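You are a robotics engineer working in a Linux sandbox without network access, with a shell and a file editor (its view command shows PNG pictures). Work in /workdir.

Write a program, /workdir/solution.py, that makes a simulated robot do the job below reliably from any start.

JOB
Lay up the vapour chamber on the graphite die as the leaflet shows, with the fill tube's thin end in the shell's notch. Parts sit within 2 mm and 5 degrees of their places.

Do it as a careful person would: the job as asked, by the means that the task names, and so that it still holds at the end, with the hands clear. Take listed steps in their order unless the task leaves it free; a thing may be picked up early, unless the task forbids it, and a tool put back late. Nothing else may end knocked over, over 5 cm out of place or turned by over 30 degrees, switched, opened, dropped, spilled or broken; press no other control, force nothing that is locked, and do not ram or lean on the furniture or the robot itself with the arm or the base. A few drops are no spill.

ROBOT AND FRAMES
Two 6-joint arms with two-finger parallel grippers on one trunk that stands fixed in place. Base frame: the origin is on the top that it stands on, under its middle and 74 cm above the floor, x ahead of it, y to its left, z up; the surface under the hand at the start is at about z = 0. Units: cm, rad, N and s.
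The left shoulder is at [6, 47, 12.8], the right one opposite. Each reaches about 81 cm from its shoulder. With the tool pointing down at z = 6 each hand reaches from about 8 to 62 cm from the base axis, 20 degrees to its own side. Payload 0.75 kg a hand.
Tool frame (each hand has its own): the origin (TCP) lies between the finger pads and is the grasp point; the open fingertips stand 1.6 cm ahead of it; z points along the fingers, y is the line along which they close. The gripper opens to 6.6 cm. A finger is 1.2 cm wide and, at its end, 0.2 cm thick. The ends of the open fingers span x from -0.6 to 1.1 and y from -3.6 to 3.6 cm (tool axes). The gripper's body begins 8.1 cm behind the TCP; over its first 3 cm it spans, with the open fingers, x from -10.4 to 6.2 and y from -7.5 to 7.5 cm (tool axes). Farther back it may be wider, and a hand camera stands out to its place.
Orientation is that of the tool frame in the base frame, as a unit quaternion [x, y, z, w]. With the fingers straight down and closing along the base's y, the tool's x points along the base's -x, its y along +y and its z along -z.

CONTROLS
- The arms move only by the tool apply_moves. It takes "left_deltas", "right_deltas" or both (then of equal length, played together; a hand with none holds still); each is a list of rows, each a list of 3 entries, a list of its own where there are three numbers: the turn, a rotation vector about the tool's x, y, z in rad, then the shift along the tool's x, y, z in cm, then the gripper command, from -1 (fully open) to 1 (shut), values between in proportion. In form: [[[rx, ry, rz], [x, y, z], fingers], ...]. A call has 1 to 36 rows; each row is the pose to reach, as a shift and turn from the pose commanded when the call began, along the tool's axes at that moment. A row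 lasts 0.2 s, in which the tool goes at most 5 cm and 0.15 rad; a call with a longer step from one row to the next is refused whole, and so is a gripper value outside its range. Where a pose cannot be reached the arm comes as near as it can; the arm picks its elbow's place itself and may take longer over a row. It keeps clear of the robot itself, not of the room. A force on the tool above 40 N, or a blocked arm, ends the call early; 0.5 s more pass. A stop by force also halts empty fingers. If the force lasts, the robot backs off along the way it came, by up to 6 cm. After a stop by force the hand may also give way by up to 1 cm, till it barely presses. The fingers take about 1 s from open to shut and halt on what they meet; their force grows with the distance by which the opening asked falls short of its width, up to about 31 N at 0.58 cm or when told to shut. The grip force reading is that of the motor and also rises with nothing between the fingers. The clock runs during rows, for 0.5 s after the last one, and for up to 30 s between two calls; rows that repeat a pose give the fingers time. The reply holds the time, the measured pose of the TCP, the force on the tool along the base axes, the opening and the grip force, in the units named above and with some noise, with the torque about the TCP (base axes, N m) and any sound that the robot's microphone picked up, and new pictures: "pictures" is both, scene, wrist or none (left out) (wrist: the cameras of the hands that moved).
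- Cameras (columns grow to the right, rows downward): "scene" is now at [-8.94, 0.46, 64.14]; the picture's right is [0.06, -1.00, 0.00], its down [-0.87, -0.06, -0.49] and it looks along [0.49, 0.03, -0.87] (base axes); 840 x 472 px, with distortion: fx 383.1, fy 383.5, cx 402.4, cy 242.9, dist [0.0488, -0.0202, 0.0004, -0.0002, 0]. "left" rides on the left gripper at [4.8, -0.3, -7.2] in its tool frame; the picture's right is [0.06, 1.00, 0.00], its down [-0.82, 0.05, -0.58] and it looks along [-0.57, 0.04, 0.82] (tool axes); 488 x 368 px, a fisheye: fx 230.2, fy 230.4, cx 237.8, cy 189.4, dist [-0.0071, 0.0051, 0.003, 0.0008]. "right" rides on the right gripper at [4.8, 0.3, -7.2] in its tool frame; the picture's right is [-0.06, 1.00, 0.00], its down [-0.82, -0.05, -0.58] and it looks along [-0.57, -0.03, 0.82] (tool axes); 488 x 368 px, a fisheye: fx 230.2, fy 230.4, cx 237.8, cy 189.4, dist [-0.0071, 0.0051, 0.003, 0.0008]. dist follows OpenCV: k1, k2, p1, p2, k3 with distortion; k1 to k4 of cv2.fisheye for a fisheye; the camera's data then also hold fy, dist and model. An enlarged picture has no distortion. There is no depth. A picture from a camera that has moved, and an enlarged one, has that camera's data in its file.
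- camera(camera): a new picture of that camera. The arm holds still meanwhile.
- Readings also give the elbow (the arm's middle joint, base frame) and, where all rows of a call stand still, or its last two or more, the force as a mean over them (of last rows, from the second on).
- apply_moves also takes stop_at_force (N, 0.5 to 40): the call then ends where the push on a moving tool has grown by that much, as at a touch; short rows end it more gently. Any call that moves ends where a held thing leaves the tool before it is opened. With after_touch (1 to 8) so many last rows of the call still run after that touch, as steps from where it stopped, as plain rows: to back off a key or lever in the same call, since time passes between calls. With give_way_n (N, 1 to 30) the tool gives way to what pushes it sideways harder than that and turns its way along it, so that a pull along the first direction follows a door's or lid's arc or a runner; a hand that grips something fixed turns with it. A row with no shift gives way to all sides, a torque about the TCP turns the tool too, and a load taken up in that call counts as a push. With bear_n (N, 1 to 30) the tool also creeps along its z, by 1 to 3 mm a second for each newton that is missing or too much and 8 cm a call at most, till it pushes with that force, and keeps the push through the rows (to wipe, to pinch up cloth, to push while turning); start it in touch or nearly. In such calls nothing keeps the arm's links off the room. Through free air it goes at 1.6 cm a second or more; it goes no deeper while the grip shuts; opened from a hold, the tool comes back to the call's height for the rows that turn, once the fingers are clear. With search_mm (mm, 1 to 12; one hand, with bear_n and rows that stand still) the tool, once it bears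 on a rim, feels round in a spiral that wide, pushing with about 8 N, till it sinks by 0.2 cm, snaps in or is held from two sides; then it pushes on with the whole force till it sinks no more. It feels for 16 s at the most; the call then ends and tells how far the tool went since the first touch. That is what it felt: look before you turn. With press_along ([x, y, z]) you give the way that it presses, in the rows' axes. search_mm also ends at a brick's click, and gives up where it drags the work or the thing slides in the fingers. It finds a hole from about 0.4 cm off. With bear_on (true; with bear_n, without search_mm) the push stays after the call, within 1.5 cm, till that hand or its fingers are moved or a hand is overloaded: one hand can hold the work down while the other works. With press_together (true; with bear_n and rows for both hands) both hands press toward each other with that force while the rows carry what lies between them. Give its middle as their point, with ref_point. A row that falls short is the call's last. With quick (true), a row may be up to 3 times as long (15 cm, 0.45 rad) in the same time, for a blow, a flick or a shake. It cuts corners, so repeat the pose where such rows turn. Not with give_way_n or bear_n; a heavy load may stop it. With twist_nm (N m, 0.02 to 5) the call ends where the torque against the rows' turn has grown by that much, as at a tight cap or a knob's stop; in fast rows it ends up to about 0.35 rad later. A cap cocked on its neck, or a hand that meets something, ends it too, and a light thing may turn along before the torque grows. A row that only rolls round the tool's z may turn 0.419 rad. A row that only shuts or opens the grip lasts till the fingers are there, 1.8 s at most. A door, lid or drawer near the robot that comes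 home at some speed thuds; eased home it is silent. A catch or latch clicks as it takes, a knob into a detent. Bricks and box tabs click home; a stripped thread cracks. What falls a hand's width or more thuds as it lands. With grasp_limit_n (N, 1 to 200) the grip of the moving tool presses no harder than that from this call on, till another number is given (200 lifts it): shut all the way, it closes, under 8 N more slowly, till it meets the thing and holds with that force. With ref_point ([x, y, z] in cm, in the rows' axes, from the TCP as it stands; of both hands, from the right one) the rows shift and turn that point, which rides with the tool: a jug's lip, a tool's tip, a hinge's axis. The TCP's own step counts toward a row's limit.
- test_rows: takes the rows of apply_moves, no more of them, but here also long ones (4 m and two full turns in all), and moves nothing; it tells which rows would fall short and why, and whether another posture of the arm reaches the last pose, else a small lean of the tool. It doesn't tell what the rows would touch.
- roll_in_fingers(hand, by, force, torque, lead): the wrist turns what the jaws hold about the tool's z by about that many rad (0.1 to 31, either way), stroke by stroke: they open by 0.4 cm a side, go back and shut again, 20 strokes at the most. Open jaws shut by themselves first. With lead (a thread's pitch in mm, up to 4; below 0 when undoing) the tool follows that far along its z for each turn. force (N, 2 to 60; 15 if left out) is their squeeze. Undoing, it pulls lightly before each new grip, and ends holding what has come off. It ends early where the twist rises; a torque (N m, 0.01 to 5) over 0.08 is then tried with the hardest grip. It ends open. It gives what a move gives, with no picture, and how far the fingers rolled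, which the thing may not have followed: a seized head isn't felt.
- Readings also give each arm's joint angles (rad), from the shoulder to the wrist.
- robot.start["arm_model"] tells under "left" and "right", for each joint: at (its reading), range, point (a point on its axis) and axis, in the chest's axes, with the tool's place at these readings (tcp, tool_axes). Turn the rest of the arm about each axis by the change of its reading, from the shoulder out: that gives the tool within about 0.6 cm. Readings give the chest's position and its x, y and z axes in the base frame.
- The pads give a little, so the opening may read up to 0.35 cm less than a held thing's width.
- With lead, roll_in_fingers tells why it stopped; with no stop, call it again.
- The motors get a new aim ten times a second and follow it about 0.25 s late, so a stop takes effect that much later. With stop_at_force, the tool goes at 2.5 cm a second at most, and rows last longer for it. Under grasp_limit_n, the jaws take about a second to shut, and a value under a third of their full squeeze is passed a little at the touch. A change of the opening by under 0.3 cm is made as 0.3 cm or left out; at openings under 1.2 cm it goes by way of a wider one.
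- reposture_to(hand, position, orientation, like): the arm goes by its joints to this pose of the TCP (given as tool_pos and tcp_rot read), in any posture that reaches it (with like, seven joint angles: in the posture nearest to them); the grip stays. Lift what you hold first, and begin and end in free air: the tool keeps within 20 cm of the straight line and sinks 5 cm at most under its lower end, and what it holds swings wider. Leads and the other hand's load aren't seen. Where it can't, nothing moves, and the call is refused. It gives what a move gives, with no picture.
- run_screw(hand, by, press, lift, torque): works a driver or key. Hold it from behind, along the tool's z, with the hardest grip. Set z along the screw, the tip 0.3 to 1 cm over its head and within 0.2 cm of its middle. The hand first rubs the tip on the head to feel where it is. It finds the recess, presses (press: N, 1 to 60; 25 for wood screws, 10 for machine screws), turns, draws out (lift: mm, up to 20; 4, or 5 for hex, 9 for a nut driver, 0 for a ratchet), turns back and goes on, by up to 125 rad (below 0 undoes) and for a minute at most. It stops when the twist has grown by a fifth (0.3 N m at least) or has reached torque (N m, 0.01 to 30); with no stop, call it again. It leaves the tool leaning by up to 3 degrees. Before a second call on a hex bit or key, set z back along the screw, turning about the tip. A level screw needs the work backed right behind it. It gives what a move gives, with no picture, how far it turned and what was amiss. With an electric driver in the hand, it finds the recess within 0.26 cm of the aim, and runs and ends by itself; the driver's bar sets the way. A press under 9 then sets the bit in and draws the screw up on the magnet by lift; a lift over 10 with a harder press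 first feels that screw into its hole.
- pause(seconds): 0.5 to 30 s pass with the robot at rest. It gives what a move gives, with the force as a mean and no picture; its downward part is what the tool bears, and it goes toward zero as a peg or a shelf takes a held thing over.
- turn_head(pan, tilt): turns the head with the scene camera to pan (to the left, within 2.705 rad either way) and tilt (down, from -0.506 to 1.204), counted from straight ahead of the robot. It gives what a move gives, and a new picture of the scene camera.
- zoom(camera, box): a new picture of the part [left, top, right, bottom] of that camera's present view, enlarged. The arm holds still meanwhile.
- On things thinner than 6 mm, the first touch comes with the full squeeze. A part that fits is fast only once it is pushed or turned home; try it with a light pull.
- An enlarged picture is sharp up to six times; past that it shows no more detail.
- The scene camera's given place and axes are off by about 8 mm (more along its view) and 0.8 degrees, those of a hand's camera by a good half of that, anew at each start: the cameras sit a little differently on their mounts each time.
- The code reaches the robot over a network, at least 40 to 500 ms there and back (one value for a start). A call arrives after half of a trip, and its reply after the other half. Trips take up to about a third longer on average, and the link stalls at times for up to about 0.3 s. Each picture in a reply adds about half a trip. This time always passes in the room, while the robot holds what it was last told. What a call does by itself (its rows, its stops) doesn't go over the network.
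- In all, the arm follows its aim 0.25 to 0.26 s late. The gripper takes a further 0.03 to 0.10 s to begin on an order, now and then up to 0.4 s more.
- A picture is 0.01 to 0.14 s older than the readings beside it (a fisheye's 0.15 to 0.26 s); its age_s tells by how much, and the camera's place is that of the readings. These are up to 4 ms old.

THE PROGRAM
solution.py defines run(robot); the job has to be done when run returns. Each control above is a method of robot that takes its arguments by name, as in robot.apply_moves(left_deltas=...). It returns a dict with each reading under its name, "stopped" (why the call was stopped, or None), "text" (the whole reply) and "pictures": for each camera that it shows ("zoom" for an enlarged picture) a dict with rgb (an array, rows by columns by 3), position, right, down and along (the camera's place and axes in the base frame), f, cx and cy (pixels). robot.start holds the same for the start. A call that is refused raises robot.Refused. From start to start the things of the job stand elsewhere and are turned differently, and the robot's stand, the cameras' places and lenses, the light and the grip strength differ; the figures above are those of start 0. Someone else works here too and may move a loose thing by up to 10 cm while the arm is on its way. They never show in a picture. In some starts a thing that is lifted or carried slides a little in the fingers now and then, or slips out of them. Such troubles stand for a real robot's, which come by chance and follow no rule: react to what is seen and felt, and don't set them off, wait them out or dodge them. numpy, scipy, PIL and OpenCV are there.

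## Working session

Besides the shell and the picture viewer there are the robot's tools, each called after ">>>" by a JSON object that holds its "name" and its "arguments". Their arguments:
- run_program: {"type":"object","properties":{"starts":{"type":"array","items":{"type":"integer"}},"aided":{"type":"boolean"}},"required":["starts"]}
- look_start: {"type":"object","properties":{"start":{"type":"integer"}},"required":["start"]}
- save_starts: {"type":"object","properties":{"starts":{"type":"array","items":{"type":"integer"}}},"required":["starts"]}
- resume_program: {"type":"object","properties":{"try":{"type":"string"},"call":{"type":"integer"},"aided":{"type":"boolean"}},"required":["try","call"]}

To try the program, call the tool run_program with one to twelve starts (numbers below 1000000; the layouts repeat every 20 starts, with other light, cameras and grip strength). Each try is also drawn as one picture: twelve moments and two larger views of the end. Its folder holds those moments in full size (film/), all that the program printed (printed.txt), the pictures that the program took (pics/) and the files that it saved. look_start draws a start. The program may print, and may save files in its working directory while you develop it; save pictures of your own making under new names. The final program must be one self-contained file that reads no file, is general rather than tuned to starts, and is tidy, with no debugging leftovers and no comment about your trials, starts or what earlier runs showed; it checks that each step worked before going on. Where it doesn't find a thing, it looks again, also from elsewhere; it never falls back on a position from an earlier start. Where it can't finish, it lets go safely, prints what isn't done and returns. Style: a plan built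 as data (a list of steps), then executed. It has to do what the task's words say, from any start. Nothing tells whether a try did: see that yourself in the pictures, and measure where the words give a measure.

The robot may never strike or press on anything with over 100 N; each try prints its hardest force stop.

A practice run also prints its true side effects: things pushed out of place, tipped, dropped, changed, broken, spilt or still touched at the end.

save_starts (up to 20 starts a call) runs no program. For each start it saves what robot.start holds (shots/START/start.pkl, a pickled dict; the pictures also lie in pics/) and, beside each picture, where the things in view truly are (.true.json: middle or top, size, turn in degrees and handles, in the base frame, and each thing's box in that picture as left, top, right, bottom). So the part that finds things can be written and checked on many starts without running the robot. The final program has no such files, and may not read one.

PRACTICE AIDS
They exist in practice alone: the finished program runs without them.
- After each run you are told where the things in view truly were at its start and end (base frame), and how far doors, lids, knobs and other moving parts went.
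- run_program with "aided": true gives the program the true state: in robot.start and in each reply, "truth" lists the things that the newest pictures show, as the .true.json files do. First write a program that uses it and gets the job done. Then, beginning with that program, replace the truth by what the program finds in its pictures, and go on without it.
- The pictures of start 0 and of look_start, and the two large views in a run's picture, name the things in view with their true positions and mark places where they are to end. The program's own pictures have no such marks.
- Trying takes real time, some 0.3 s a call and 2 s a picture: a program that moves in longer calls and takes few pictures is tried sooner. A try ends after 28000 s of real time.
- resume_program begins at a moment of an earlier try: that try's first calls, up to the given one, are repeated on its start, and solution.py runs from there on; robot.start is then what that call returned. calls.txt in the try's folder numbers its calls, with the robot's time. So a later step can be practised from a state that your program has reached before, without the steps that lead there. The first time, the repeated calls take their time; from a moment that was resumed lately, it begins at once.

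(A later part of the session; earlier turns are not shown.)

```bash
cd /workdir/dev; cat p7_bench.py p8_grasp.py
```

```text
# ---------------------------------------------------------------- the bench

BOARDS = ["ribbed board", "pegged board"]
PARTS = ["shell", "sheet", "wick", "block", "weight", "ring", "ring", "ring", "tube"]
INVENTORY = ["die"] + BOARDS + PARTS
SCENE_DOUBT = spread(0.8, 1.2, 0.015, 0.01)
TILTS = np.vstack([np.zeros(3)] + [tilt * Shape.spokes(UP, count)
                                   for tilt, count in ((0.2, 4), (0.4, 8), (0.62, 4))])
LIKELY, CERTAIN = 0.08, 0.25        # evidence for a thing


class Thing(Body):
    """A thing on the bench. A fixed one has its final place; a stray one may lie anyhow."""

    def __init__(self, name, frame, stray=False):
        super().__init__(name, KINDS[name].shape, frame)
        self.kind, self.fixed, self.stray = KINDS[name], name == "die", stray

    @property
    def doubt(self):
        return spread(0.2, 0.14, 0.03, 0.02) if self.stray else spread(0.15, 0.01, 0.001, 0.015)

    @property
    def summit(self):
        return self.extent()[:, 2].max()

    def distances(self, points):
        return self.shape.distances(apply(inverse(self.frame), points))

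    def section(self, height):
        """Points spread over the footprint, at this height in the thing's own frame."""
        rim = outline(self.kind)[0]
        points = np.vstack([rim * share for share in (1, 0.6, 0.3)])
        return apply(self.frame, np.c_[points, [height] * len(points)])

    def extent(self):
        return apply(self.frame, self.shape.corners())

    def area(self, margin=0.0):
        corners = self.extent()[:, :2]
        return np.c_[corners.min(axis=0) - margin, corners.max(axis=0) + margin]


class Bench:
    """What is known of the things on the bench, and the cameras' ways of finding it out."""

    def __init__(self, robot):
        self.robot = robot
        self.hands = [Hand(robot, side) for side in ("left", "right")]
        self.things, self.close_ups, self.touched = [], [], False
        self.lost_at = {name: [] for name in INVENTORY}
        picture = robot.start["pictures"]["scene"]
        self.stated = View.stated_frame(picture)
        self.eye = Body("scene", frame=self.stated)
        self.colour, self.ground = bench_colour(View(picture, self.eye)), None

    def named(self, name):
        return [thing for thing in self.things if thing.name == name]

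    def missing(self, name):
        return len(self.named(name)) < INVENTORY.count(name)

    def lose(self, thing):
        self.things.remove(thing)
        spot = thing.position[:2]
        earlier = [other for other in self.lost_at[thing.name] if norm(other - spot) > 4]
        self.lost_at[thing.name] = [spot] + earlier[:3]

    def solids(self):
        return self.things + [hand.jaws for hand in self.hands]

    def picture(self, camera):
        self.close_ups = []
        return View(self.robot.camera(camera=camera.name)["pictures"][camera.name], camera)

    def close_up(self, whole, points, margin=6):
        """An enlarged part of a whole picture that holds these points."""
        size = np.array([whole.width, whole.height])
        pixels = whole.pixels(points).clip(0, size)
        middle = (pixels.min(axis=0) + pixels.max(axis=0)) / 2
        half = np.maximum(middle - pixels.min(axis=0) + margin, size / 14)
        for view in self.close_ups:
            if (view.focal[0] > 0.3 * whole.focal[0] * (size / half).min()
                    and view.inside(view.pixels(points), 15).all()):
                return view
        for view in [whole] + self.close_ups:
            view.levels.clear()     # edge maps are large, and easily made again
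        middle = middle.clip(size / 14, size * 13 / 14)
        box = np.r_[(middle - half).clip(0), np.minimum(middle + half, size)]
        reply = self.robot.zoom(camera=whole.camera.name, box=box.round(1).tolist())
        self.close_ups.append(View(reply["pictures"]["zoom"], whole.camera))
        return self.close_ups[-1]

    def is_vacant(self, name, spot):
        """Whether a part of this name may lie here, for all that is known."""
        rivals = [thing for thing in self.things
                  if thing.name == name or (thing.name in PARTS and not thing.fixed)]
        return (all(norm(thing.position[:2] - spot[:2]) > thing.kind.width / 2 for thing in rivals)
                and not self.ground.clutter([spot]))

    def guesses(self, view, name, height, area=BENCH_AREA, cell=0.2):
        """For each of the likeliest free places in this view, the ways the thing may lie there."""
        kind, stray = KINDS[name], self.touched and name in PARTS
        found = [(score, frame)
                 for score, frame in candidates(view, kind, height, self.colour, area, cell, 12)
                 if name not in PARTS or self.is_vacant(name, frame[:3, 3])]
        yaws = (0, np.pi) if kind.period > np.pi else (0,)
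        return [[Thing(name, frame @ flat(0, 0, 0, yaw) @ inverse(pose(kind.middle)), stray)
                 for yaw in yaws] for score, frame in found[:4] if score > 0.7 * found[0][0]]

    def clearances(self, points, but):
        """How near each point comes to the bench and the things on it; below zero if it enters."""
        others = [thing.distances(points) for thing in self.things if thing is not but]
        return np.min([points[:, 2]] + others, axis=0)

    def headroom(self, thing):
        return self.clearances(thing.section(thing.shape.corners()[:, 2].min()), thing).min()

    def surface(self, thing, ray, depth):
        """Moves a thing back along the line of sight till it lies no deeper than this in others."""
        while self.headroom(thing) < -depth:
            thing.frame = pose(-0.15 * ray) @ thing.frame

    def refit(self, view, thing, doubt):
        """Fits a thing of known height, whatever its seeming distance; returns the evidence."""
        height, ray = thing.position[2], unit(thing.position - view.camera.position)
        fit([view], thing, self.solids(), doubt + spread_along(0.5 * ray))
        score = evidence(view, thing, self.solids())
        thing.frame = pose(ray * (height - thing.position[2]) / ray[2]) @ thing.frame
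        return score

    def pallor(self, view, thing):
        """From 0 to 1, how much a copper part's face lacks both its colour and a glare."""
        colours = view.sample(view.pixels(thing.section(thing.kind.top))[None], view.rgb)[0]
        share = np.maximum(colour_maps(colours, self.colour)["copper"], colours[:, 0] > 248).mean()
        return max(0.0, 1 - 4 * share) if thing.kind.colour == "copper" else 0.0

    def settle(self, view, thing):
        """Fits a guess to a picture and returns the evidence for it. A stray one may lie aslant."""
        if not thing.stray:
            return self.refit(view, thing, spread(0.3, 0.01, 0.001, 0.03))
        ray = unit(thing.position - view.camera.position)
        lowest = flat(*(thing.position - ray * thing.position[2] / ray[2]), yaw_of(thing.frame))
        doubt = (spread(0.3, 0.1, 0.09, 0.07) + spread_along(0.84 * ray)
                 + spread_along(0.05 * thing.kind.size[0] * lowest[:3, 0]))
        fits = []
        for seed in [thing.frame] + [lowest @ pose(rotation=turn(tilt)) for tilt in TILTS]:
            thing.frame = seed
            self.surface(thing, ray, 0.1)
            fit([view], thing, [hand.jaws for hand in self.hands], doubt)
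            self.surface(thing, ray, 0.3)
            fits.append((evidence(view, thing, self.solids()) - 0.05 * tilt_of(thing.frame),
                         thing.frame))
        score, thing.frame = max(fits, key=BY_SCORE)
        # A picture tells little of a small part's distance, but it has to rest on something.
        for _ in range(8 if thing.kind.width < 2 else 0):
            thing.frame = pose(ray * self.headroom(thing).clip(-0.15, 0.15)) @ thing.frame
        return score - 0.15 * self.pallor(view, thing)

    def find(self, name, whole, places):
        """Looks for one more thing of this name in these places: pairs of area and height."""
        fits = []
        for area, height in places:
            view, cell = whole, np.clip(np.ptp(area, axis=1).max() / 250, 0.06, 0.2)
            if area is not BENCH_AREA:
                view = self.close_up(whole, [(x, y, height) for x, y in product(*area)])
            fits += [(self.settle(self.close_up(whole, things[0].extent()), thing), thing)
                     for things in self.guesses(view, name, height, area, cell) for thing in things]
            score, thing = max(fits, key=BY_SCORE, default=(0, None))
            if score > CERTAIN:
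                break
        if score > LIKELY:
            self.things.append(thing)

    def places(self, whole, name):
        """Where the scene camera is to look for a thing: first where something has changed."""
        kind, die, places = KINDS[name], self.named("die")[0].area(1), []
        changes = self.ground.changes(whole) if self.lost_at[name] and name in PARTS else []
        for area in sorted(changes, key=lambda a: norm(a.mean(axis=1) - self.lost_at[name][0])):
            on_die = (area[:, 0] < die[:, 1]).all() and (die[:, 0] < area[:, 1]).all()
            places += [(self.ground.raised(area, height + kind.top), height)
                       for height in ((1.5, 5.0) if on_die else (0.8,))]
        if kind.width < 2:
            places += [(board.area(), kind.rest) for board in self.named("pegged board")]
        return places + [(BENCH_AREA, kind.rest)]

    def level_scene(self, views, reaches):
        """Fits the scene camera's height and tilt together with all things' places."""
        priors = {thing: (thing.frame, spread(2, 0.005, 0.0005, 0.05)) for thing in self.things}
        priors[self.eye] = (self.stated, SCENE_DOUBT)
        refine(traces_of(views, self.things, self.things), priors, reaches)

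    def confirm(self, whole, thing):
        """Fits a known thing to a close-up, and forgets it if it is no longer there."""
        before, view = thing.frame, self.close_up(whole, thing.extent())
        if self.refit(view, thing, thing.doubt) < (LIKELY if thing.stray else 0):
            thing.frame = before
            self.lose(thing)

    def find_fixtures(self, whole):
        """Finds the die and the boards, and by them where the scene camera truly is."""
        for name in ["die"] + BOARDS:
            ways = self.guesses(whole, name, 0)[0]
            self.things.append(max(ways, key=partial(self.settle, whole)))
        self.level_scene([whole], (4, 3, 3, 2, 2))
        for thing in list(self.things):
            self.confirm(whole, thing)
        self.level_scene(self.close_ups, (4, 3, 2, 2))

    def survey(self):
        """With the scene camera: checks the known places, and looks for whatever is missing."""
        whole = self.picture(self.eye)
        for thing in [thing for thing in self.things if not thing.fixed]:
            self.confirm(whole, thing)
        if not self.touched:
            self.things = []
            self.find_fixtures(whole)
            self.ground = Ground(whole, self.colour, self.things)
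        for name in BOARDS + PARTS:
            if self.missing(name) and not self.missing("die"):
                self.find(name, whole, self.places(whole, name))
        if not self.touched:
            self.ground = Ground(whole, self.colour, self.things)

    def calibrate(self, hand):
        """Measures where the fingertips are in the hand's camera, unless that is known."""
        if not hand.calibrated:
            jaws, self.close_ups = hand.jaws, []
            tips = apply(jaws.frame, finger_points(hand.opening, [0, 1]))
            hand.calibrated = SEEN < fit([self.close_up(hand.lens, tips, 12)], jaws, [],
                                         spread(0.4, 0.4, 0.008, 0.008), (5, 3, 2, 1.5))
            if hand.calibrated:
                hand.to_tips = inverse(hand.camera.frame) @ jaws.frame
            hand.put_camera(hand.camera.frame)

    def glance(self, hand, points):
        """A picture from the hand at rest, a close-up of the points, and the expected camera."""
        hand.read(self.robot.pause(seconds=0.6))
        whole, prior = self.picture(hand.camera), hand.arm.expect(hand.joints)
        hand.put_camera(prior[0])
        return whole, self.close_up(whole, points), prior

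    def traces(self, hand, views, marks):
        hand.put_camera(hand.camera.frame)
        return traces_of(views, marks, self.solids())

    def look_at_die(self, hand, points):
        """Finds where the hand truly is by the die and what is on it; returns a close-up."""
        whole, close, prior = self.glance(hand, points)
        camera, both, fits = hand.camera, [whole, close], []
        traces = partial(self.traces, hand, marks=[thing for thing in self.things if thing.fixed])
        if hand.held:
            self.check_hold(hand, [close])
        for views in ([whole], both):
            camera.frame = prior[0]
            search(traces(views), camera, 2 * prior[1])
            refine(traces(views), {camera: prior})
            search(traces(both), camera, spread(0.05, 0.05, 0.003, 0.003))
            final = traces(both)
            doubt = refine(final, {camera: prior})
            fits.append((agreement(final) * hand.is_credible(), camera.frame, doubt))
        score, frame, doubt = max(fits, key=BY_SCORE)
        hand.put_camera(frame if score > 0.8 * SEEN else prior[0])
        if score <= 0.8 * SEEN:
            raise Interrupted("the die is not where it was")
        hand.arm.learn(hand.joints, frame, doubt)
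        return close

    def look_at_part(self, hand, part):
        """Finds where the hand and a loose part truly are, helped by what lies near it."""
        whole, close, prior = self.glance(hand, part.extent())
        camera, likely = hand.camera, True
        marks = [thing for thing in self.things if thing.distances([part.position]) < 12]
        priors = {camera: prior}
        priors.update({mark: (mark.frame, mark.doubt) for mark in marks if not mark.fixed})
        search(self.traces(hand, [whole], marks), camera, 2 * prior[1])
        refine(self.traces(hand, [whole], marks), priors)
        if part.stray and norm(part.position - hand.jaws.position) > 6:
            hand.put_camera(camera.frame)
            likely = self.settle(close, part) > LIKELY / 2
            priors[part] = (part.frame, part.doubt)
        else:
            search(self.traces(hand, [close], [part]), part, part.doubt + spread(0, 0.12, 0.008, 0))
        final = self.traces(hand, [whole, close], marks)
        doubt = refine(final, priors)[:6, :6]
        seen = (likely and hand.is_credible()
                and agreement([trace for trace in final if trace.body is part]) > SEEN)
        for mark in priors.keys() - ({camera, part} if seen else set()):
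            mark.frame = priors[mark][0]
        hand.put_camera(camera.frame)
        if not seen:
            raise Interrupted(f"the {part.name} is not where it was")
        hand.arm.learn(hand.joints, camera.frame, doubt)
        return close

    def lies_reversed(self, view, part):
        """Whether the picture shows the part's ends the other way round than supposed."""
        others, merit = [thing for thing in self.solids() if thing is not part], 0
        for sign, yaw in ((-1, 0), (1, np.pi)):
            for trace in matched(view, [Thing(part.name, part.frame @ flat(0, 0, 0, yaw))], others):
                telling = np.abs(np.abs(trace.points[:, 0]) - part.kind.mark_x) < 0.45
                merit += sign * (trace.support() - SEEN)[telling].sum()
        return merit > 3

    def check_hold(self, hand, views):
        """Measures how the part lies in the fingers."""
        part, axes, fits = hand.held, np.kron(np.eye(2), hand.jaws.frame[:3, :3]), []
        for slip in (1, 4, 10):
            hand.put_camera(hand.camera.frame)
            doubt = np.diag(np.square([0.1 * slip, 0.05, 0.1 * slip, 0.015, 0.03 * slip, 0.01]))
            score = fit(views, part, self.solids(), axes @ doubt @ axes.T)
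            fits.append((score - 0.01 * slip, part.frame))
            if score > 1.5 * SEEN:
                break
        score, part.frame = max(fits, key=BY_SCORE)
        if score < SEEN:
            raise Interrupted(f"the {part.name} does not lie in the fingers as it should")
        hand.hold = inverse(hand.jaws.frame) @ part.frame


# ---------------------------------------------------------------- choosing a grasp

LEANS = (0, 0.2, -0.2, 0.4, -0.4, 0.55, -0.55)
GRIPPER_BODY = np.array([(x, y, -10) for x in np.linspace(-10.7, 6.2, 5)
                         for y in np.linspace(-7.5, 7.5, 5)])


@dataclass
class Grasp:
    """A way to move a part: the hand, its fingertips in the part's frame, and both ends' turns."""
    cost: float
    hand: Hand
    tips: np.ndarray
    at_pick: np.ndarray
    at_seat: np.ndarray


def likenesses(name):
    """The turns that leave a part looking the same."""
    if name == "tube":
        return [pose(rotation=turn([0, roll, 0])) for roll in (0, 0.25, -0.25, 0.45, -0.45)]
    return [flat(0, 0, 0, yaw) for yaw in np.arange(0, 6.2, KINDS[name].period or np.pi / 8)]


def grips(part, lean):
    """Fingertip poses in a part's frame: closing across it, leaning about the closing line."""
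    kind = part.kind
    across = np.pi / 2 if kind.size[1] > kind.size[0] else 0
    slides = (0, -0.12, 0.12) if part.stray and kind.period else (0,)
    return [flat(*(kind.grip + UP * 0.25 * abs(lean)), across + yaw)
            @ pose((slide * max(kind.size), 0, 0), tool_down(0) @ turn([0, lean, 0]))
            for slide in slides for yaw in ((0, np.pi) if kind.period > np.pi else (0,))]


def openings(part):
    """How wide the fingers are before they take a part, and after they let go of it."""
    return np.minimum(FULL_OPENING, part.kind.width + np.array([1.0 if part.stray else 1.5, 1.0]))


def room(bench, part, tips, opening):
    """How near the fingers come to other things, a little above what the part lies on."""
    points = apply(lifted(tips, 0.3), finger_points(opening, np.arange(0, 5, 0.3)))
    return bench.clearances(points, part).min()


def site_cost(bench, hand, part, tips, opening):
    """How awkward it is to have the fingertips there, and to come and go from above."""
    clutter = bench.ground.clutter(apply(tips, GRIPPER_BODY))
    low = hand.solve(tips) if clutter < 0.4 else None
    high = None if low is None else hand.solve(lifted(tips, TRAVEL_HEIGHT - tips[2, 3]), low)
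    if high is None or not hand.arm.allows(high, 0.25) or not hand.arm.allows(low, 0.25):
        return np.inf
    return (3 * np.arccos(-tips[2, 2].clip(-1, 1)) + 3 * max(0, 0.7 - high[2]) + 0.05 * abs(low[5])
            + 10 * max(0, 0.3 - room(bench, part, tips, opening)) + 4 * clutter)


def release_height(step, kind, tips):
    """How far above its seat a part is let go, when the fingertips hold it there."""
    return max(0.0, step.floor - apply(tips, finger_points(kind.width, [0]))[:, 2].min())


def choose_grasp(bench, step, part, seat, failures):
    """The easiest grasp with which one hand can both take the part and set it on its seat.

    After failures the costs are scattered, so that another grasp gets its turn.
    """
    best, scatter = None, partial(np.random.default_rng(failures).uniform, 0, 0.3 * failures)
    for lean, hand in product(LEANS, bench.hands):
        if best and best.cost < 6 * abs(lean):
            break
        for tips in grips(part, lean):
            sites = part.frame, lifted(seat, release_height(step, part.kind, tips))
            rate = partial(site_cost, bench, hand, part)
            ends = [min(((rate(frame @ same @ tips, opening) + scatter(), same)
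                         for same in likenesses(part.name)), key=BY_SCORE)
                    for frame, opening in zip(sites, openings(part))]
            cost = ends[0][0] + ends[1][0] + 0.6 * norm(tips[:2, 3] - part.kind.grip[:2])
            if cost < (best.cost if best else np.inf):
                best = Grasp(cost, hand, tips, ends[0][1], ends[1][1])
    if best is None:
        raise Interrupted(f"no hand reaches both the {part.name} and its place")
    return best


def choose_drag(bench, hand, part):
    """Where shut fingertips can press on a hemmed-in part, and the shift that frees it best."""
    kind, (rim, normals, _) = part.kind, outline(part.kind)
    top = TUBE_R if part.name == "tube" else kind.top
    face = apply(part.frame, np.c_[rim - 0.15 * normals, [top + 0.15] * len(rim)])
    around = apply(part.frame, np.c_[rim + normals, [top + 0.8] * len(rim)])

    def crowding(shift):
        path = np.vstack([face + shift * share for share in (0.25, 0.5, 0.75, 1)])
        return (-30 * (bench.clearances(path, part) - 0.2).clip(None, 0).mean()
                - bench.clearances(around + shift, part).clip(None, 1).mean()
                + bench.ground.clutter(around + shift))

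    shift = min(3 * Shape.spokes(UP, 16), key=crowding)
    spots = apply(part.frame, 0.3 * Shape.spokes(UP, 4) * (*kind.size, 0) + top * UP)

    def cost(tips):
        return (site_cost(bench, hand, part, tips, 0)
                - 0.1 * unit(tips[:3, 3] - part.position) @ shift
                - 10 * min(0, room(bench, part, pose(shift) @ tips, 0)))

    ways = product(spots, np.arange(8) * np.pi / 4, (0, 0.3, -0.3, 0.55, -0.55))
    tips = min((pose(spot, tool_down(yaw) @ turn([0, lean, 0])) for spot, yaw, lean in ways),
               key=cost)
    if cost(tips) > 8:
        raise Interrupted(f"the {part.name} lies where the fingers cannot get at it")
    return inverse(part.frame) @ tips, shift
```

```bash
cd /workdir/dev; cat p5_arm.py p6_hand.py p4_detect.py
```

```text
# ---------------------------------------------------------------- the arms

JOINTS = [0, 1, 3, 4, 5, 6]
FULL_OPENING = 6.6
TRAVEL_HEIGHT = 12.0


def tool_down(yaw):
    """The tool's axes with the fingers straight down and its x, the camera's side, toward yaw."""
    return turn(UP * yaw) @ np.diag([1.0, -1.0, -1.0])


class Arm:
    """An arm's kinematics, and a Kalman filter for where its camera truly is.

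    The filter's state holds six numbers each for the errors of the base, the joints' zeros, their
    sag, their sag under a load, the camera's mount, and a local rest that fades with travel.
    """

    REST = np.array([0.15, 0.15, 0.15, 0.008, 0.008, 0.008])
    PLAY = np.array([0.03, 0.03, 0.03, 0.002, 0.002, 0.002])
    UNTRIED = np.diag(np.r_[1.2, 1.2, 0.3, 0.004, 0.004, 0.015, [0.025] * 6, [0.02] * 6,
                            [0.03] * 6, [0.3] * 3, [0.008] * 3, REST] ** 2)

    def __init__(self, start, side):
        model = start["arm_model"][side]
        chest = pose(start["chest position"], np.array(start["chest axes"]).T)
        self.zero, self.limits = np.array(model["at"])[JOINTS], np.array(model["range"])[JOINTS]
        self.pivots = apply(chest, np.array(model["point"])[JOINTS])
        self.axes = unit(np.array(model["axis"])[JOINTS]) @ chest[:3, :3].T
        axes = Rotation.from_matrix(np.array(model["tool_axes"]).T).as_matrix()
        self.tool_at_zero = chest @ pose(model["tcp"], axes)
        self.mount = inverse(self.tool_at_zero) @ View.stated_frame(start["pictures"][side])
        self.errors, self.doubt = np.zeros(36), self.UNTRIED
        self.seen_at, self.load = self.zero, 0.0

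    def chain(self, joints):
        """The tool's pose as the motors read it, and its Jacobian."""
        frame, axes, pivots = np.eye(4), [], []
        for axis, pivot, spin in zip(self.axes, self.pivots,
                                     turn(self.axes * (joints - self.zero)[:, None])):
            axes.append(frame[:3, :3] @ axis)
            pivots.append(apply(frame, pivot))
            frame = frame @ pose(pivot - spin @ pivot, spin)
        frame = frame @ self.tool_at_zero
        return frame, np.vstack([np.cross(axes, frame[:3, 3] - pivots).T, np.transpose(axes)])

    def tool(self, joints):
        return self.chain(joints)[0]

    def camera(self, joints, errors=None):
        """The camera's true pose at these joint readings."""
        base, zeros, sag, loaded, mount, rest = (self.errors if errors is None
                                                 else errors).reshape(6, 6)
        levers = self.chain(joints)[1][2] / 40
        tool = self.tool(joints + zeros + levers * (sag + loaded * self.load))
        return nudge(nudge(np.eye(4), base) @ tool @ nudge(self.mount, mount), rest)

    def solve(self, frame, joints, forward=None):
        """The joints near these that bring forward (default: the tool) to frame, or None."""
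        for _ in range(40):
            tool, jacobian = self.chain(joints)
            now = forward(joints) if forward else tool
            jacobian[:3] += np.cross(jacobian[3:].T, now[:3, 3] - tool[:3, 3]).T
            miss = gap(frame, now)
            if norm(miss * [1, 1, 1, 20, 20, 20]) < 0.002:
                return joints
            step = np.linalg.lstsq(jacobian, miss, rcond=None)[0]
            joints = joints + step / max(1, np.abs(step).max() / 0.4)
        return None

    def posture(self, frame):
        """Rough joint angles, elbow up, for a tool that points downward at frame."""
        offset = frame[:3, 3] - self.pivots[0]
        joints = np.array([np.arctan2(offset[1], offset[0]) * self.axes[0, 2], 0, 1.4, 0, 1.7, 0])
        tool, jacobian = self.chain(joints)
        joints[5] = wrap(yaw_of(frame) - yaw_of(tool)) * np.sign(jacobian[5, 5])
        return joints

    def allows(self, joints, margin=0.05):
        return joints is not None and bool(
            ((joints > self.limits[:, 0] + margin) & (joints < self.limits[:, 1] - margin)).all())

    def sensitivity(self, joints):
        now = self.camera(joints)
        return np.array([gap(self.camera(joints, self.errors + 1e-5 * e), now)
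                         for e in np.eye(36)]).T / 1e-5

    def expect(self, joints):
        """The camera's expected pose and its covariance, after the travel since the last look."""
        kept = np.r_[np.ones(30), [np.exp(-norm(joints - self.seen_at) / 0.5)] * 6]
        self.errors, self.doubt = self.errors * kept, self.doubt * np.outer(kept, kept)
        self.doubt[30:, 30:] += np.diag(self.REST ** 2 * (1 - kept[30:] ** 2) + self.PLAY ** 2)
        self.seen_at = joints
        slopes = self.sensitivity(joints)
        return self.camera(joints), slopes @ self.doubt @ slopes.T

    def learn(self, joints, frame, doubt):
        """Takes in the camera's pose and covariance, as fitted with the expectation as prior."""
        for _ in range(3):
            slopes = self.sensitivity(joints)
            expected = slopes @ self.doubt @ slopes.T
            gain = self.doubt @ slopes.T @ np.linalg.inv(expected)
            self.errors = self.errors + gain @ gap(frame, self.camera(joints))
        self.doubt = self.doubt - gain @ (expected - doubt) @ gain.T


class Interrupted(Exception):
    """A move ended early, or a check failed; the step has to be begun anew."""


class Hand:
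    """Moves one arm. Poses are those of the middle between the fingertips, in the world."""

    FRICTION = np.array([0.006, 0.010, 0.010, 0.004, 0.004, 0.007])
    LIFTING = np.array([0, 1, 1, 0, 0, 0])
    # A stroke turns every joint, and always this way, so that friction holds each back alike.
    WAY = np.array([-1, 1, 1, 1, -1, -1])
    SWAY = np.array([0.010, 0, 0, -0.019, 0, 0.022])

    def __init__(self, robot, side):
        self.robot, self.side, self.arm = robot, side, Arm(robot.start, side)
        self.lens = View(robot.start["pictures"][side], Body(side))
        self.camera, self.jaws = self.lens.camera, Body("jaws")
        self.to_tips = inverse(self.arm.mount) @ pose((0.3, 0, 1.6))
        self.held = self.hold = None
        self.fingers, self.parked, self.calibrated = -1.0, False, False
        self.droop = np.zeros(6)
        self.read(robot.start)
        self.aim = self.joints

    def read(self, reply):
        """Takes in a reply; the tool's pose sharpens the coarsely rounded joint readings."""
        side = self.side
        joints = np.array(reply[side + "_joint angles"])[JOINTS]
        tool, jacobian = self.arm.chain(joints)
        stated = pose(reply[side + "_tool_pos"],
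                      Rotation.from_quat(reply[side + "_tcp_rot"]).as_matrix())
        weights = np.array([0.06, 0.06, 0.06, 1, 1, 1])
        self.joints = joints + np.linalg.lstsq(
            np.vstack([jacobian * weights[:, None], np.eye(6)]),
            np.r_[gap(stated, tool) * weights, np.zeros(6)], rcond=None)[0]
        self.opening, self.push = reply[side + "_gripper_width"], reply[side + "_wrist_force"][2]
        self.jaws.shape = jaws_shape(self.opening)
        self.put_camera(self.arm.camera(self.joints))

    def put_camera(self, frame):
        self.camera.frame, self.jaws.frame = frame, frame @ self.to_tips
        if self.held:
            self.held.frame = self.jaws.frame @ self.hold

    def is_credible(self):
        """Whether the camera's fitted place is one that the joint readings allow."""
        return norm(gap(self.camera.frame, self.arm.camera(self.joints))[:3]) < 6

    def tips(self, joints):
        return self.arm.camera(joints) @ self.to_tips

    def solve(self, frame, joints=None):
        """The joint angles that bring the fingertips to frame, or None if there are none."""
        joints = self.arm.solve(frame, self.arm.posture(frame) if joints is None else joints,
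                                self.tips)
        return joints if self.arm.allows(joints) else None

    def reach(self, frame, joints=None):
        joints = self.solve(frame, joints)
        if joints is None:
            raise Interrupted(f"the {self.side} arm cannot reach there")
        return joints

    def rows(self, path):
        steps = [inverse(self.arm.tool(self.aim)) @ self.arm.tool(joints) for joints in path]
        return {self.side + "_deltas": [[turn_of(step[:3, :3]).round(7).tolist(),
                                         step[:3, 3].round(6).tolist(), self.fingers]
                                        for step in steps]}

    def play(self, aims, **options):
        """Commands these joint angles in turn, one row each, or more where the step is long."""
        self.parked, path = False, []
        for start, end in zip([self.aim] + aims, aims):
            step = gap(self.arm.tool(end), self.arm.tool(start))
            count = int(max(norm(step[:3]) / 4.5, norm(step[3:]) / 0.135)) + 1
            path += list(np.linspace(start, end, count + 1)[1:])
        for first in range(0, len(path), 36):
            part = path[first:first + 36]
            reply = self.robot.apply_moves(**self.rows(part), **options)
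            self.read(reply)
            self.aim = self.joints if reply["stopped"] else part[-1]
            if reply["stopped"]:
                raise Interrupted(reply["stopped"])

    def line(self, start, end, pace=3.0):
        """Joint angles along a straight line of the tool, at most pace cm apart."""
        a, b = self.arm.tool(start)[:3, 3], self.arm.tool(end)[:3, 3]
        spin = sum(norm(gap(self.arm.tool(start + (end - start) * (k + 1) / 4),
                            self.arm.tool(start + (end - start) * k / 4))[3:]) for k in range(4))
        count = int(max(norm(b - a) / pace, spin / 0.11)) + 1
        path = []
        for share in np.arange(1, count + 1) / count:
            joints = start + (end - start) * share
            frame = pose(a + (b - a) * share, self.arm.tool(joints)[:3, :3])
            solved = self.arm.solve(frame, joints)
            path.append(joints if solved is None else solved)
        return path

    def order(self, joints, way):
        """The aim that brings the soft joints to these angles, when they turn this way."""
        sag = np.array([0, 0.0004, 0.0003, 0, 0, 0]) * -self.arm.chain(joints)[1][2]
        return joints - sag - self.droop * self.LIFTING + self.FRICTION * way

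    def go(self, *stops, pace=3.0):
        """Moves along straight lines through these joint angles."""
        path = [self.joints]
        for joints in stops:
            path += self.line(path[-1], joints, pace)
        ways = (np.diff(path, axis=0) / 0.004).clip(-1, 1)
        self.play([self.order(joints, way) for joints, way in zip(path[1:], ways)])

    def shift(self, height, pace=0.75):
        self.go(self.reach(lifted(self.jaws.frame, height), self.joints), pace=pace)

    def wiggle(self, offset, radius=0.2):
        """Presses toward this offset while circling, which eases a part onto its pins."""
        circle = radius * Shape.spokes(UP, 8)
        self.go(*[self.reach(pose(offset + spoke) @ self.jaws.frame, self.joints)
                  for spoke in (*circle, *circle, 0)])

    def rise(self, height):
        """Lifts the fingertips straight up to this height, or as far as the arm reaches."""
        for _ in range(2):
            missing = height - self.jaws.position[2]
            while missing > 0.5 and self.solve(lifted(self.jaws.frame, missing + 1),
                                               self.joints) is None:
                missing -= 1
            if missing > 0.5:
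                self.shift(missing, pace=1.2)

    def stroke(self, frame, gain):
        """Arrives at frame from above, briskly and always alike, and learns the joints' droop."""
        joints = self.reach(frame, self.joints)
        start = self.order(self.reach(lifted(frame, 1.0), joints) + self.SWAY, -self.WAY)
        end = self.order(joints, self.WAY) - self.droop * (1 - self.LIFTING)
        self.play(self.line(self.aim, start, 2.0)
                  + [end + (start - end) * share for share in (1, 0.6, 0.25, 0)])
        self.droop = self.droop + gain * (self.joints - joints).clip(-0.015, 0.015)

    def set_fingers(self, opening):
        """Sets the opening that the next rows ask for."""
        self.fingers = float(np.clip(1 - 2 * opening / FULL_OPENING, -1, 1))

    def grip(self, opening, **options):
        """Opens or shuts the fingers, with the arm's aim eased first so that it does not creep."""
        self.play([self.order(self.joints, 0)])
        self.set_fingers(opening)
        self.play([self.aim] * 2, **options)

    def has(self, kind):
        """Whether the fingers stand as far apart as such a part is wide."""
        return kind.width - 0.45 < self.opening < kind.width + 0.15

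    def repose(self, joints):
        """Goes to these joint angles by an absolute order, so that the aim is known exactly."""
        tool = self.arm.tool(joints)
        self.read(self.robot.reposture_to(
            hand=self.side, position=tool[:3, 3].tolist(), like=np.insert(joints, 2, 0).tolist(),
            orientation=Rotation.from_matrix(tool[:3, :3]).as_quat().tolist()))
        self.aim = joints

    def park(self):
        """Takes the hand aside, in front of its shoulder and out of the scene camera's view."""
        if not self.parked:
            frame = pose(self.arm.pivots[1] + (20, 0, 14), tool_down(np.pi))
            joints = self.arm.solve(frame, self.arm.posture(frame))
            self.rise(TRAVEL_HEIGHT)
            self.go(joints)
            self.repose(joints)
            self.parked = True


# ---------------------------------------------------------------- finding things

BENCH_AREA = ((-12, 68), (-58, 58))


def colour_maps(rgb, bench):
    """How much each pixel looks like each material, given the colour of the blue bench."""
    light = np.log(rgb.astype(np.float32) + 12) - np.log(bench + 12).astype(np.float32)
    warmth, brightness = light[..., 0] - light[..., 2], light[..., 1]

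    def ramp(value, low, high):
        return ((value - low) / (high - low)).clip(0, 1)

    copper, plain = ramp(warmth, 0.65, 0.95), ramp(warmth, 0.12, 0.32)
    dark = ramp(brightness, -0.25, -0.55) * plain * (1 - copper)
    return {"copper": copper, "plain": plain, "dark": dark, "metal": plain * (1 - copper)}


def grid(area, cell, height=0.0):
    """Level points over an area, ((x, x), (y, y)), in rows along x."""
    return np.stack(np.meshgrid(*[np.arange(*span, cell) for span in area], [height]), -1)[:, :, 0]


def bench_colour(view):
    """The median colour of the bench in front of the robot."""
    pixels = view.pixels(grid(((0, 45), (-35, 35)), 1))
    colours = view.sample(pixels, view.rgb).reshape(-1, 3).astype(float)
    blueness = (colours[:, 2] + 12) / (colours[:, 0] + 12)
    return np.median(colours[blueness >= np.median(blueness)], axis=0)


def outline(kind, count=40):
    """Points round a thing's footprint, their outward normals, and the side each lies on."""
    half, rows = np.array(kind.size) / 2, []
    if not kind.period:
        normals = Shape.spokes(UP, count)[:, :2]
        return half * normals, normals, np.arange(count) * 4 // count
    for axis in (0, 1):
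        number = max(2, round(count / 2 * half[1 - axis] / half.sum()))
        for side in SIDES:
            for share in np.linspace(-1, 1, number) * (1 - 1 / number):
                rows.append((np.roll([side * half[axis], share * half[1 - axis]], axis),
                             np.roll([side, 0], axis), 2 * axis + (side > 0)))
    return [np.array(column) for column in zip(*rows)]


def candidates(view, kind, height, bench, area, cell, most=5):
    """Likely level poses of a thing at this height, best first, from a top view of the area."""
    spots = grid(area, cell, height + kind.top)
    pixels = view.pixels(spots)
    seen = view.inside(pixels, 1).astype(np.float32)
    colour = colour_maps(view.sample(pixels, view.rgb), bench)[kind.colour] * seen
    slack = np.ones((1 + 2 * round(0.015 * max(kind.size) / cell),) * 2)
    edges = [cv2.blur(cv2.dilate(m * seen, slack), (3, 3))
             for m in directed_edges(view.sample(pixels), View.WAYS)]
    rim = int((norm(kind.size) / 2 + 1) / cell) + 2
    colour, *edges = (np.pad(m, rim) for m in [cv2.blur(colour, (3, 3)), *edges])
    points, normals, sides = outline(kind)
    depth = min(0.6, kind.width / 4)

    def shifted(image, offset):
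        u, v = np.round(offset / cell).astype(int) + rim
        return image[v:v + seen.shape[0], u:u + seen.shape[1]]

    best, best_yaw = np.zeros(seen.shape, np.float32), np.zeros(seen.shape)
    turns = int(np.clip(6 * max(kind.size), 45, 90)) if kind.period else 1
    for yaw in np.arange(turns) * np.pi / turns:
        spin = turn(UP * yaw)[:2, :2].T
        sums = np.zeros((4, *seen.shape), np.float32)
        for point, normal, side in zip(points @ spin, normals @ spin, sides):
            way = round(np.arctan2(normal[1], normal[0]) / np.pi * View.WAYS) % View.WAYS
            contrast = shifted(colour, point - depth * normal) - shifted(colour, point + normal / 2)
            sums[side] += shifted(edges[way], point) + 0.5 * contrast
        means = sums / np.bincount(sides).astype(np.float32)[:, None, None]
        score = means.clip(0.1).prod(axis=0) ** 0.25
        best_yaw[score > best] = yaw
        best = np.maximum(best, score)
    found = []
    for _ in range(most):
        v, u = np.unravel_index(best.argmax(), best.shape)
        found.append((float(best[v, u]), flat(*spots[v, u, :2], height, best_yaw[v, u])))
        cv2.circle(best, (int(u), int(v)), int(max(1.5, kind.width / 2) / cell), 0, -1)
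    return found


class Ground:
    """The bench from above as first seen, and where foreign things such as the leaflet stand."""

    CELL = 0.4

    def __init__(self, view, colour, things):
        self.eye, self.corner = view.camera.position, np.array(BENCH_AREA)[:, 0]
        self.pixels = view.pixels(grid(BENCH_AREA, self.CELL))
        self.tone = view.sample(self.pixels)
        plain = colour_maps(view.sample(self.pixels, view.rgb), colour)["plain"]
        foreign = np.uint8(plain > 0.8)
        for corners in (thing.extent() for thing in things):
            behind = self.eye + (corners - self.eye) * self.eye[2] / (self.eye[2] - corners[:, 2:])
            cv2.fillConvexPoly(foreign, cv2.convexHull(self.cells(behind)), 0)
        foreign = cv2.morphologyEx(foreign, cv2.MORPH_OPEN, disc(7 / self.CELL))
        self.foreign = cv2.morphologyEx(foreign, cv2.MORPH_CLOSE, disc(14 / self.CELL))

    def cells(self, points):
        cells = ((np.asarray(points)[:, :2] - self.corner) / self.CELL).round()
        return cells.clip(0, np.array(self.pixels.shape[1::-1]) - 1).astype(np.int32)

    def clutter(self, points):
        """The share of these points that lie over something foreign."""
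        u, v = self.cells(points).T
        return self.foreign[v, u].mean()

    def changes(self, view):
        """The areas that look different in this later view."""
        differs = np.uint8(norm(view.sample(self.pixels) - self.tone, -1) > 2.2)
        differs[cv2.dilate(self.foreign, disc(3)) > 0] = 0
        differs = cv2.dilate(cv2.morphologyEx(differs, cv2.MORPH_OPEN, np.ones((1, 2))), disc(9))
        return [self.corner[:, None] + self.CELL * np.array([[u, u + wide], [v, v + high]])
                for u, v, wide, high, _ in cv2.connectedComponentsWithStats(differs)[2][1:]]

    def raised(self, area, height):
        """The area at this height that hides this area of the bench."""
        return area + (self.eye[:2, None] - area) * height / self.eye[2]
```

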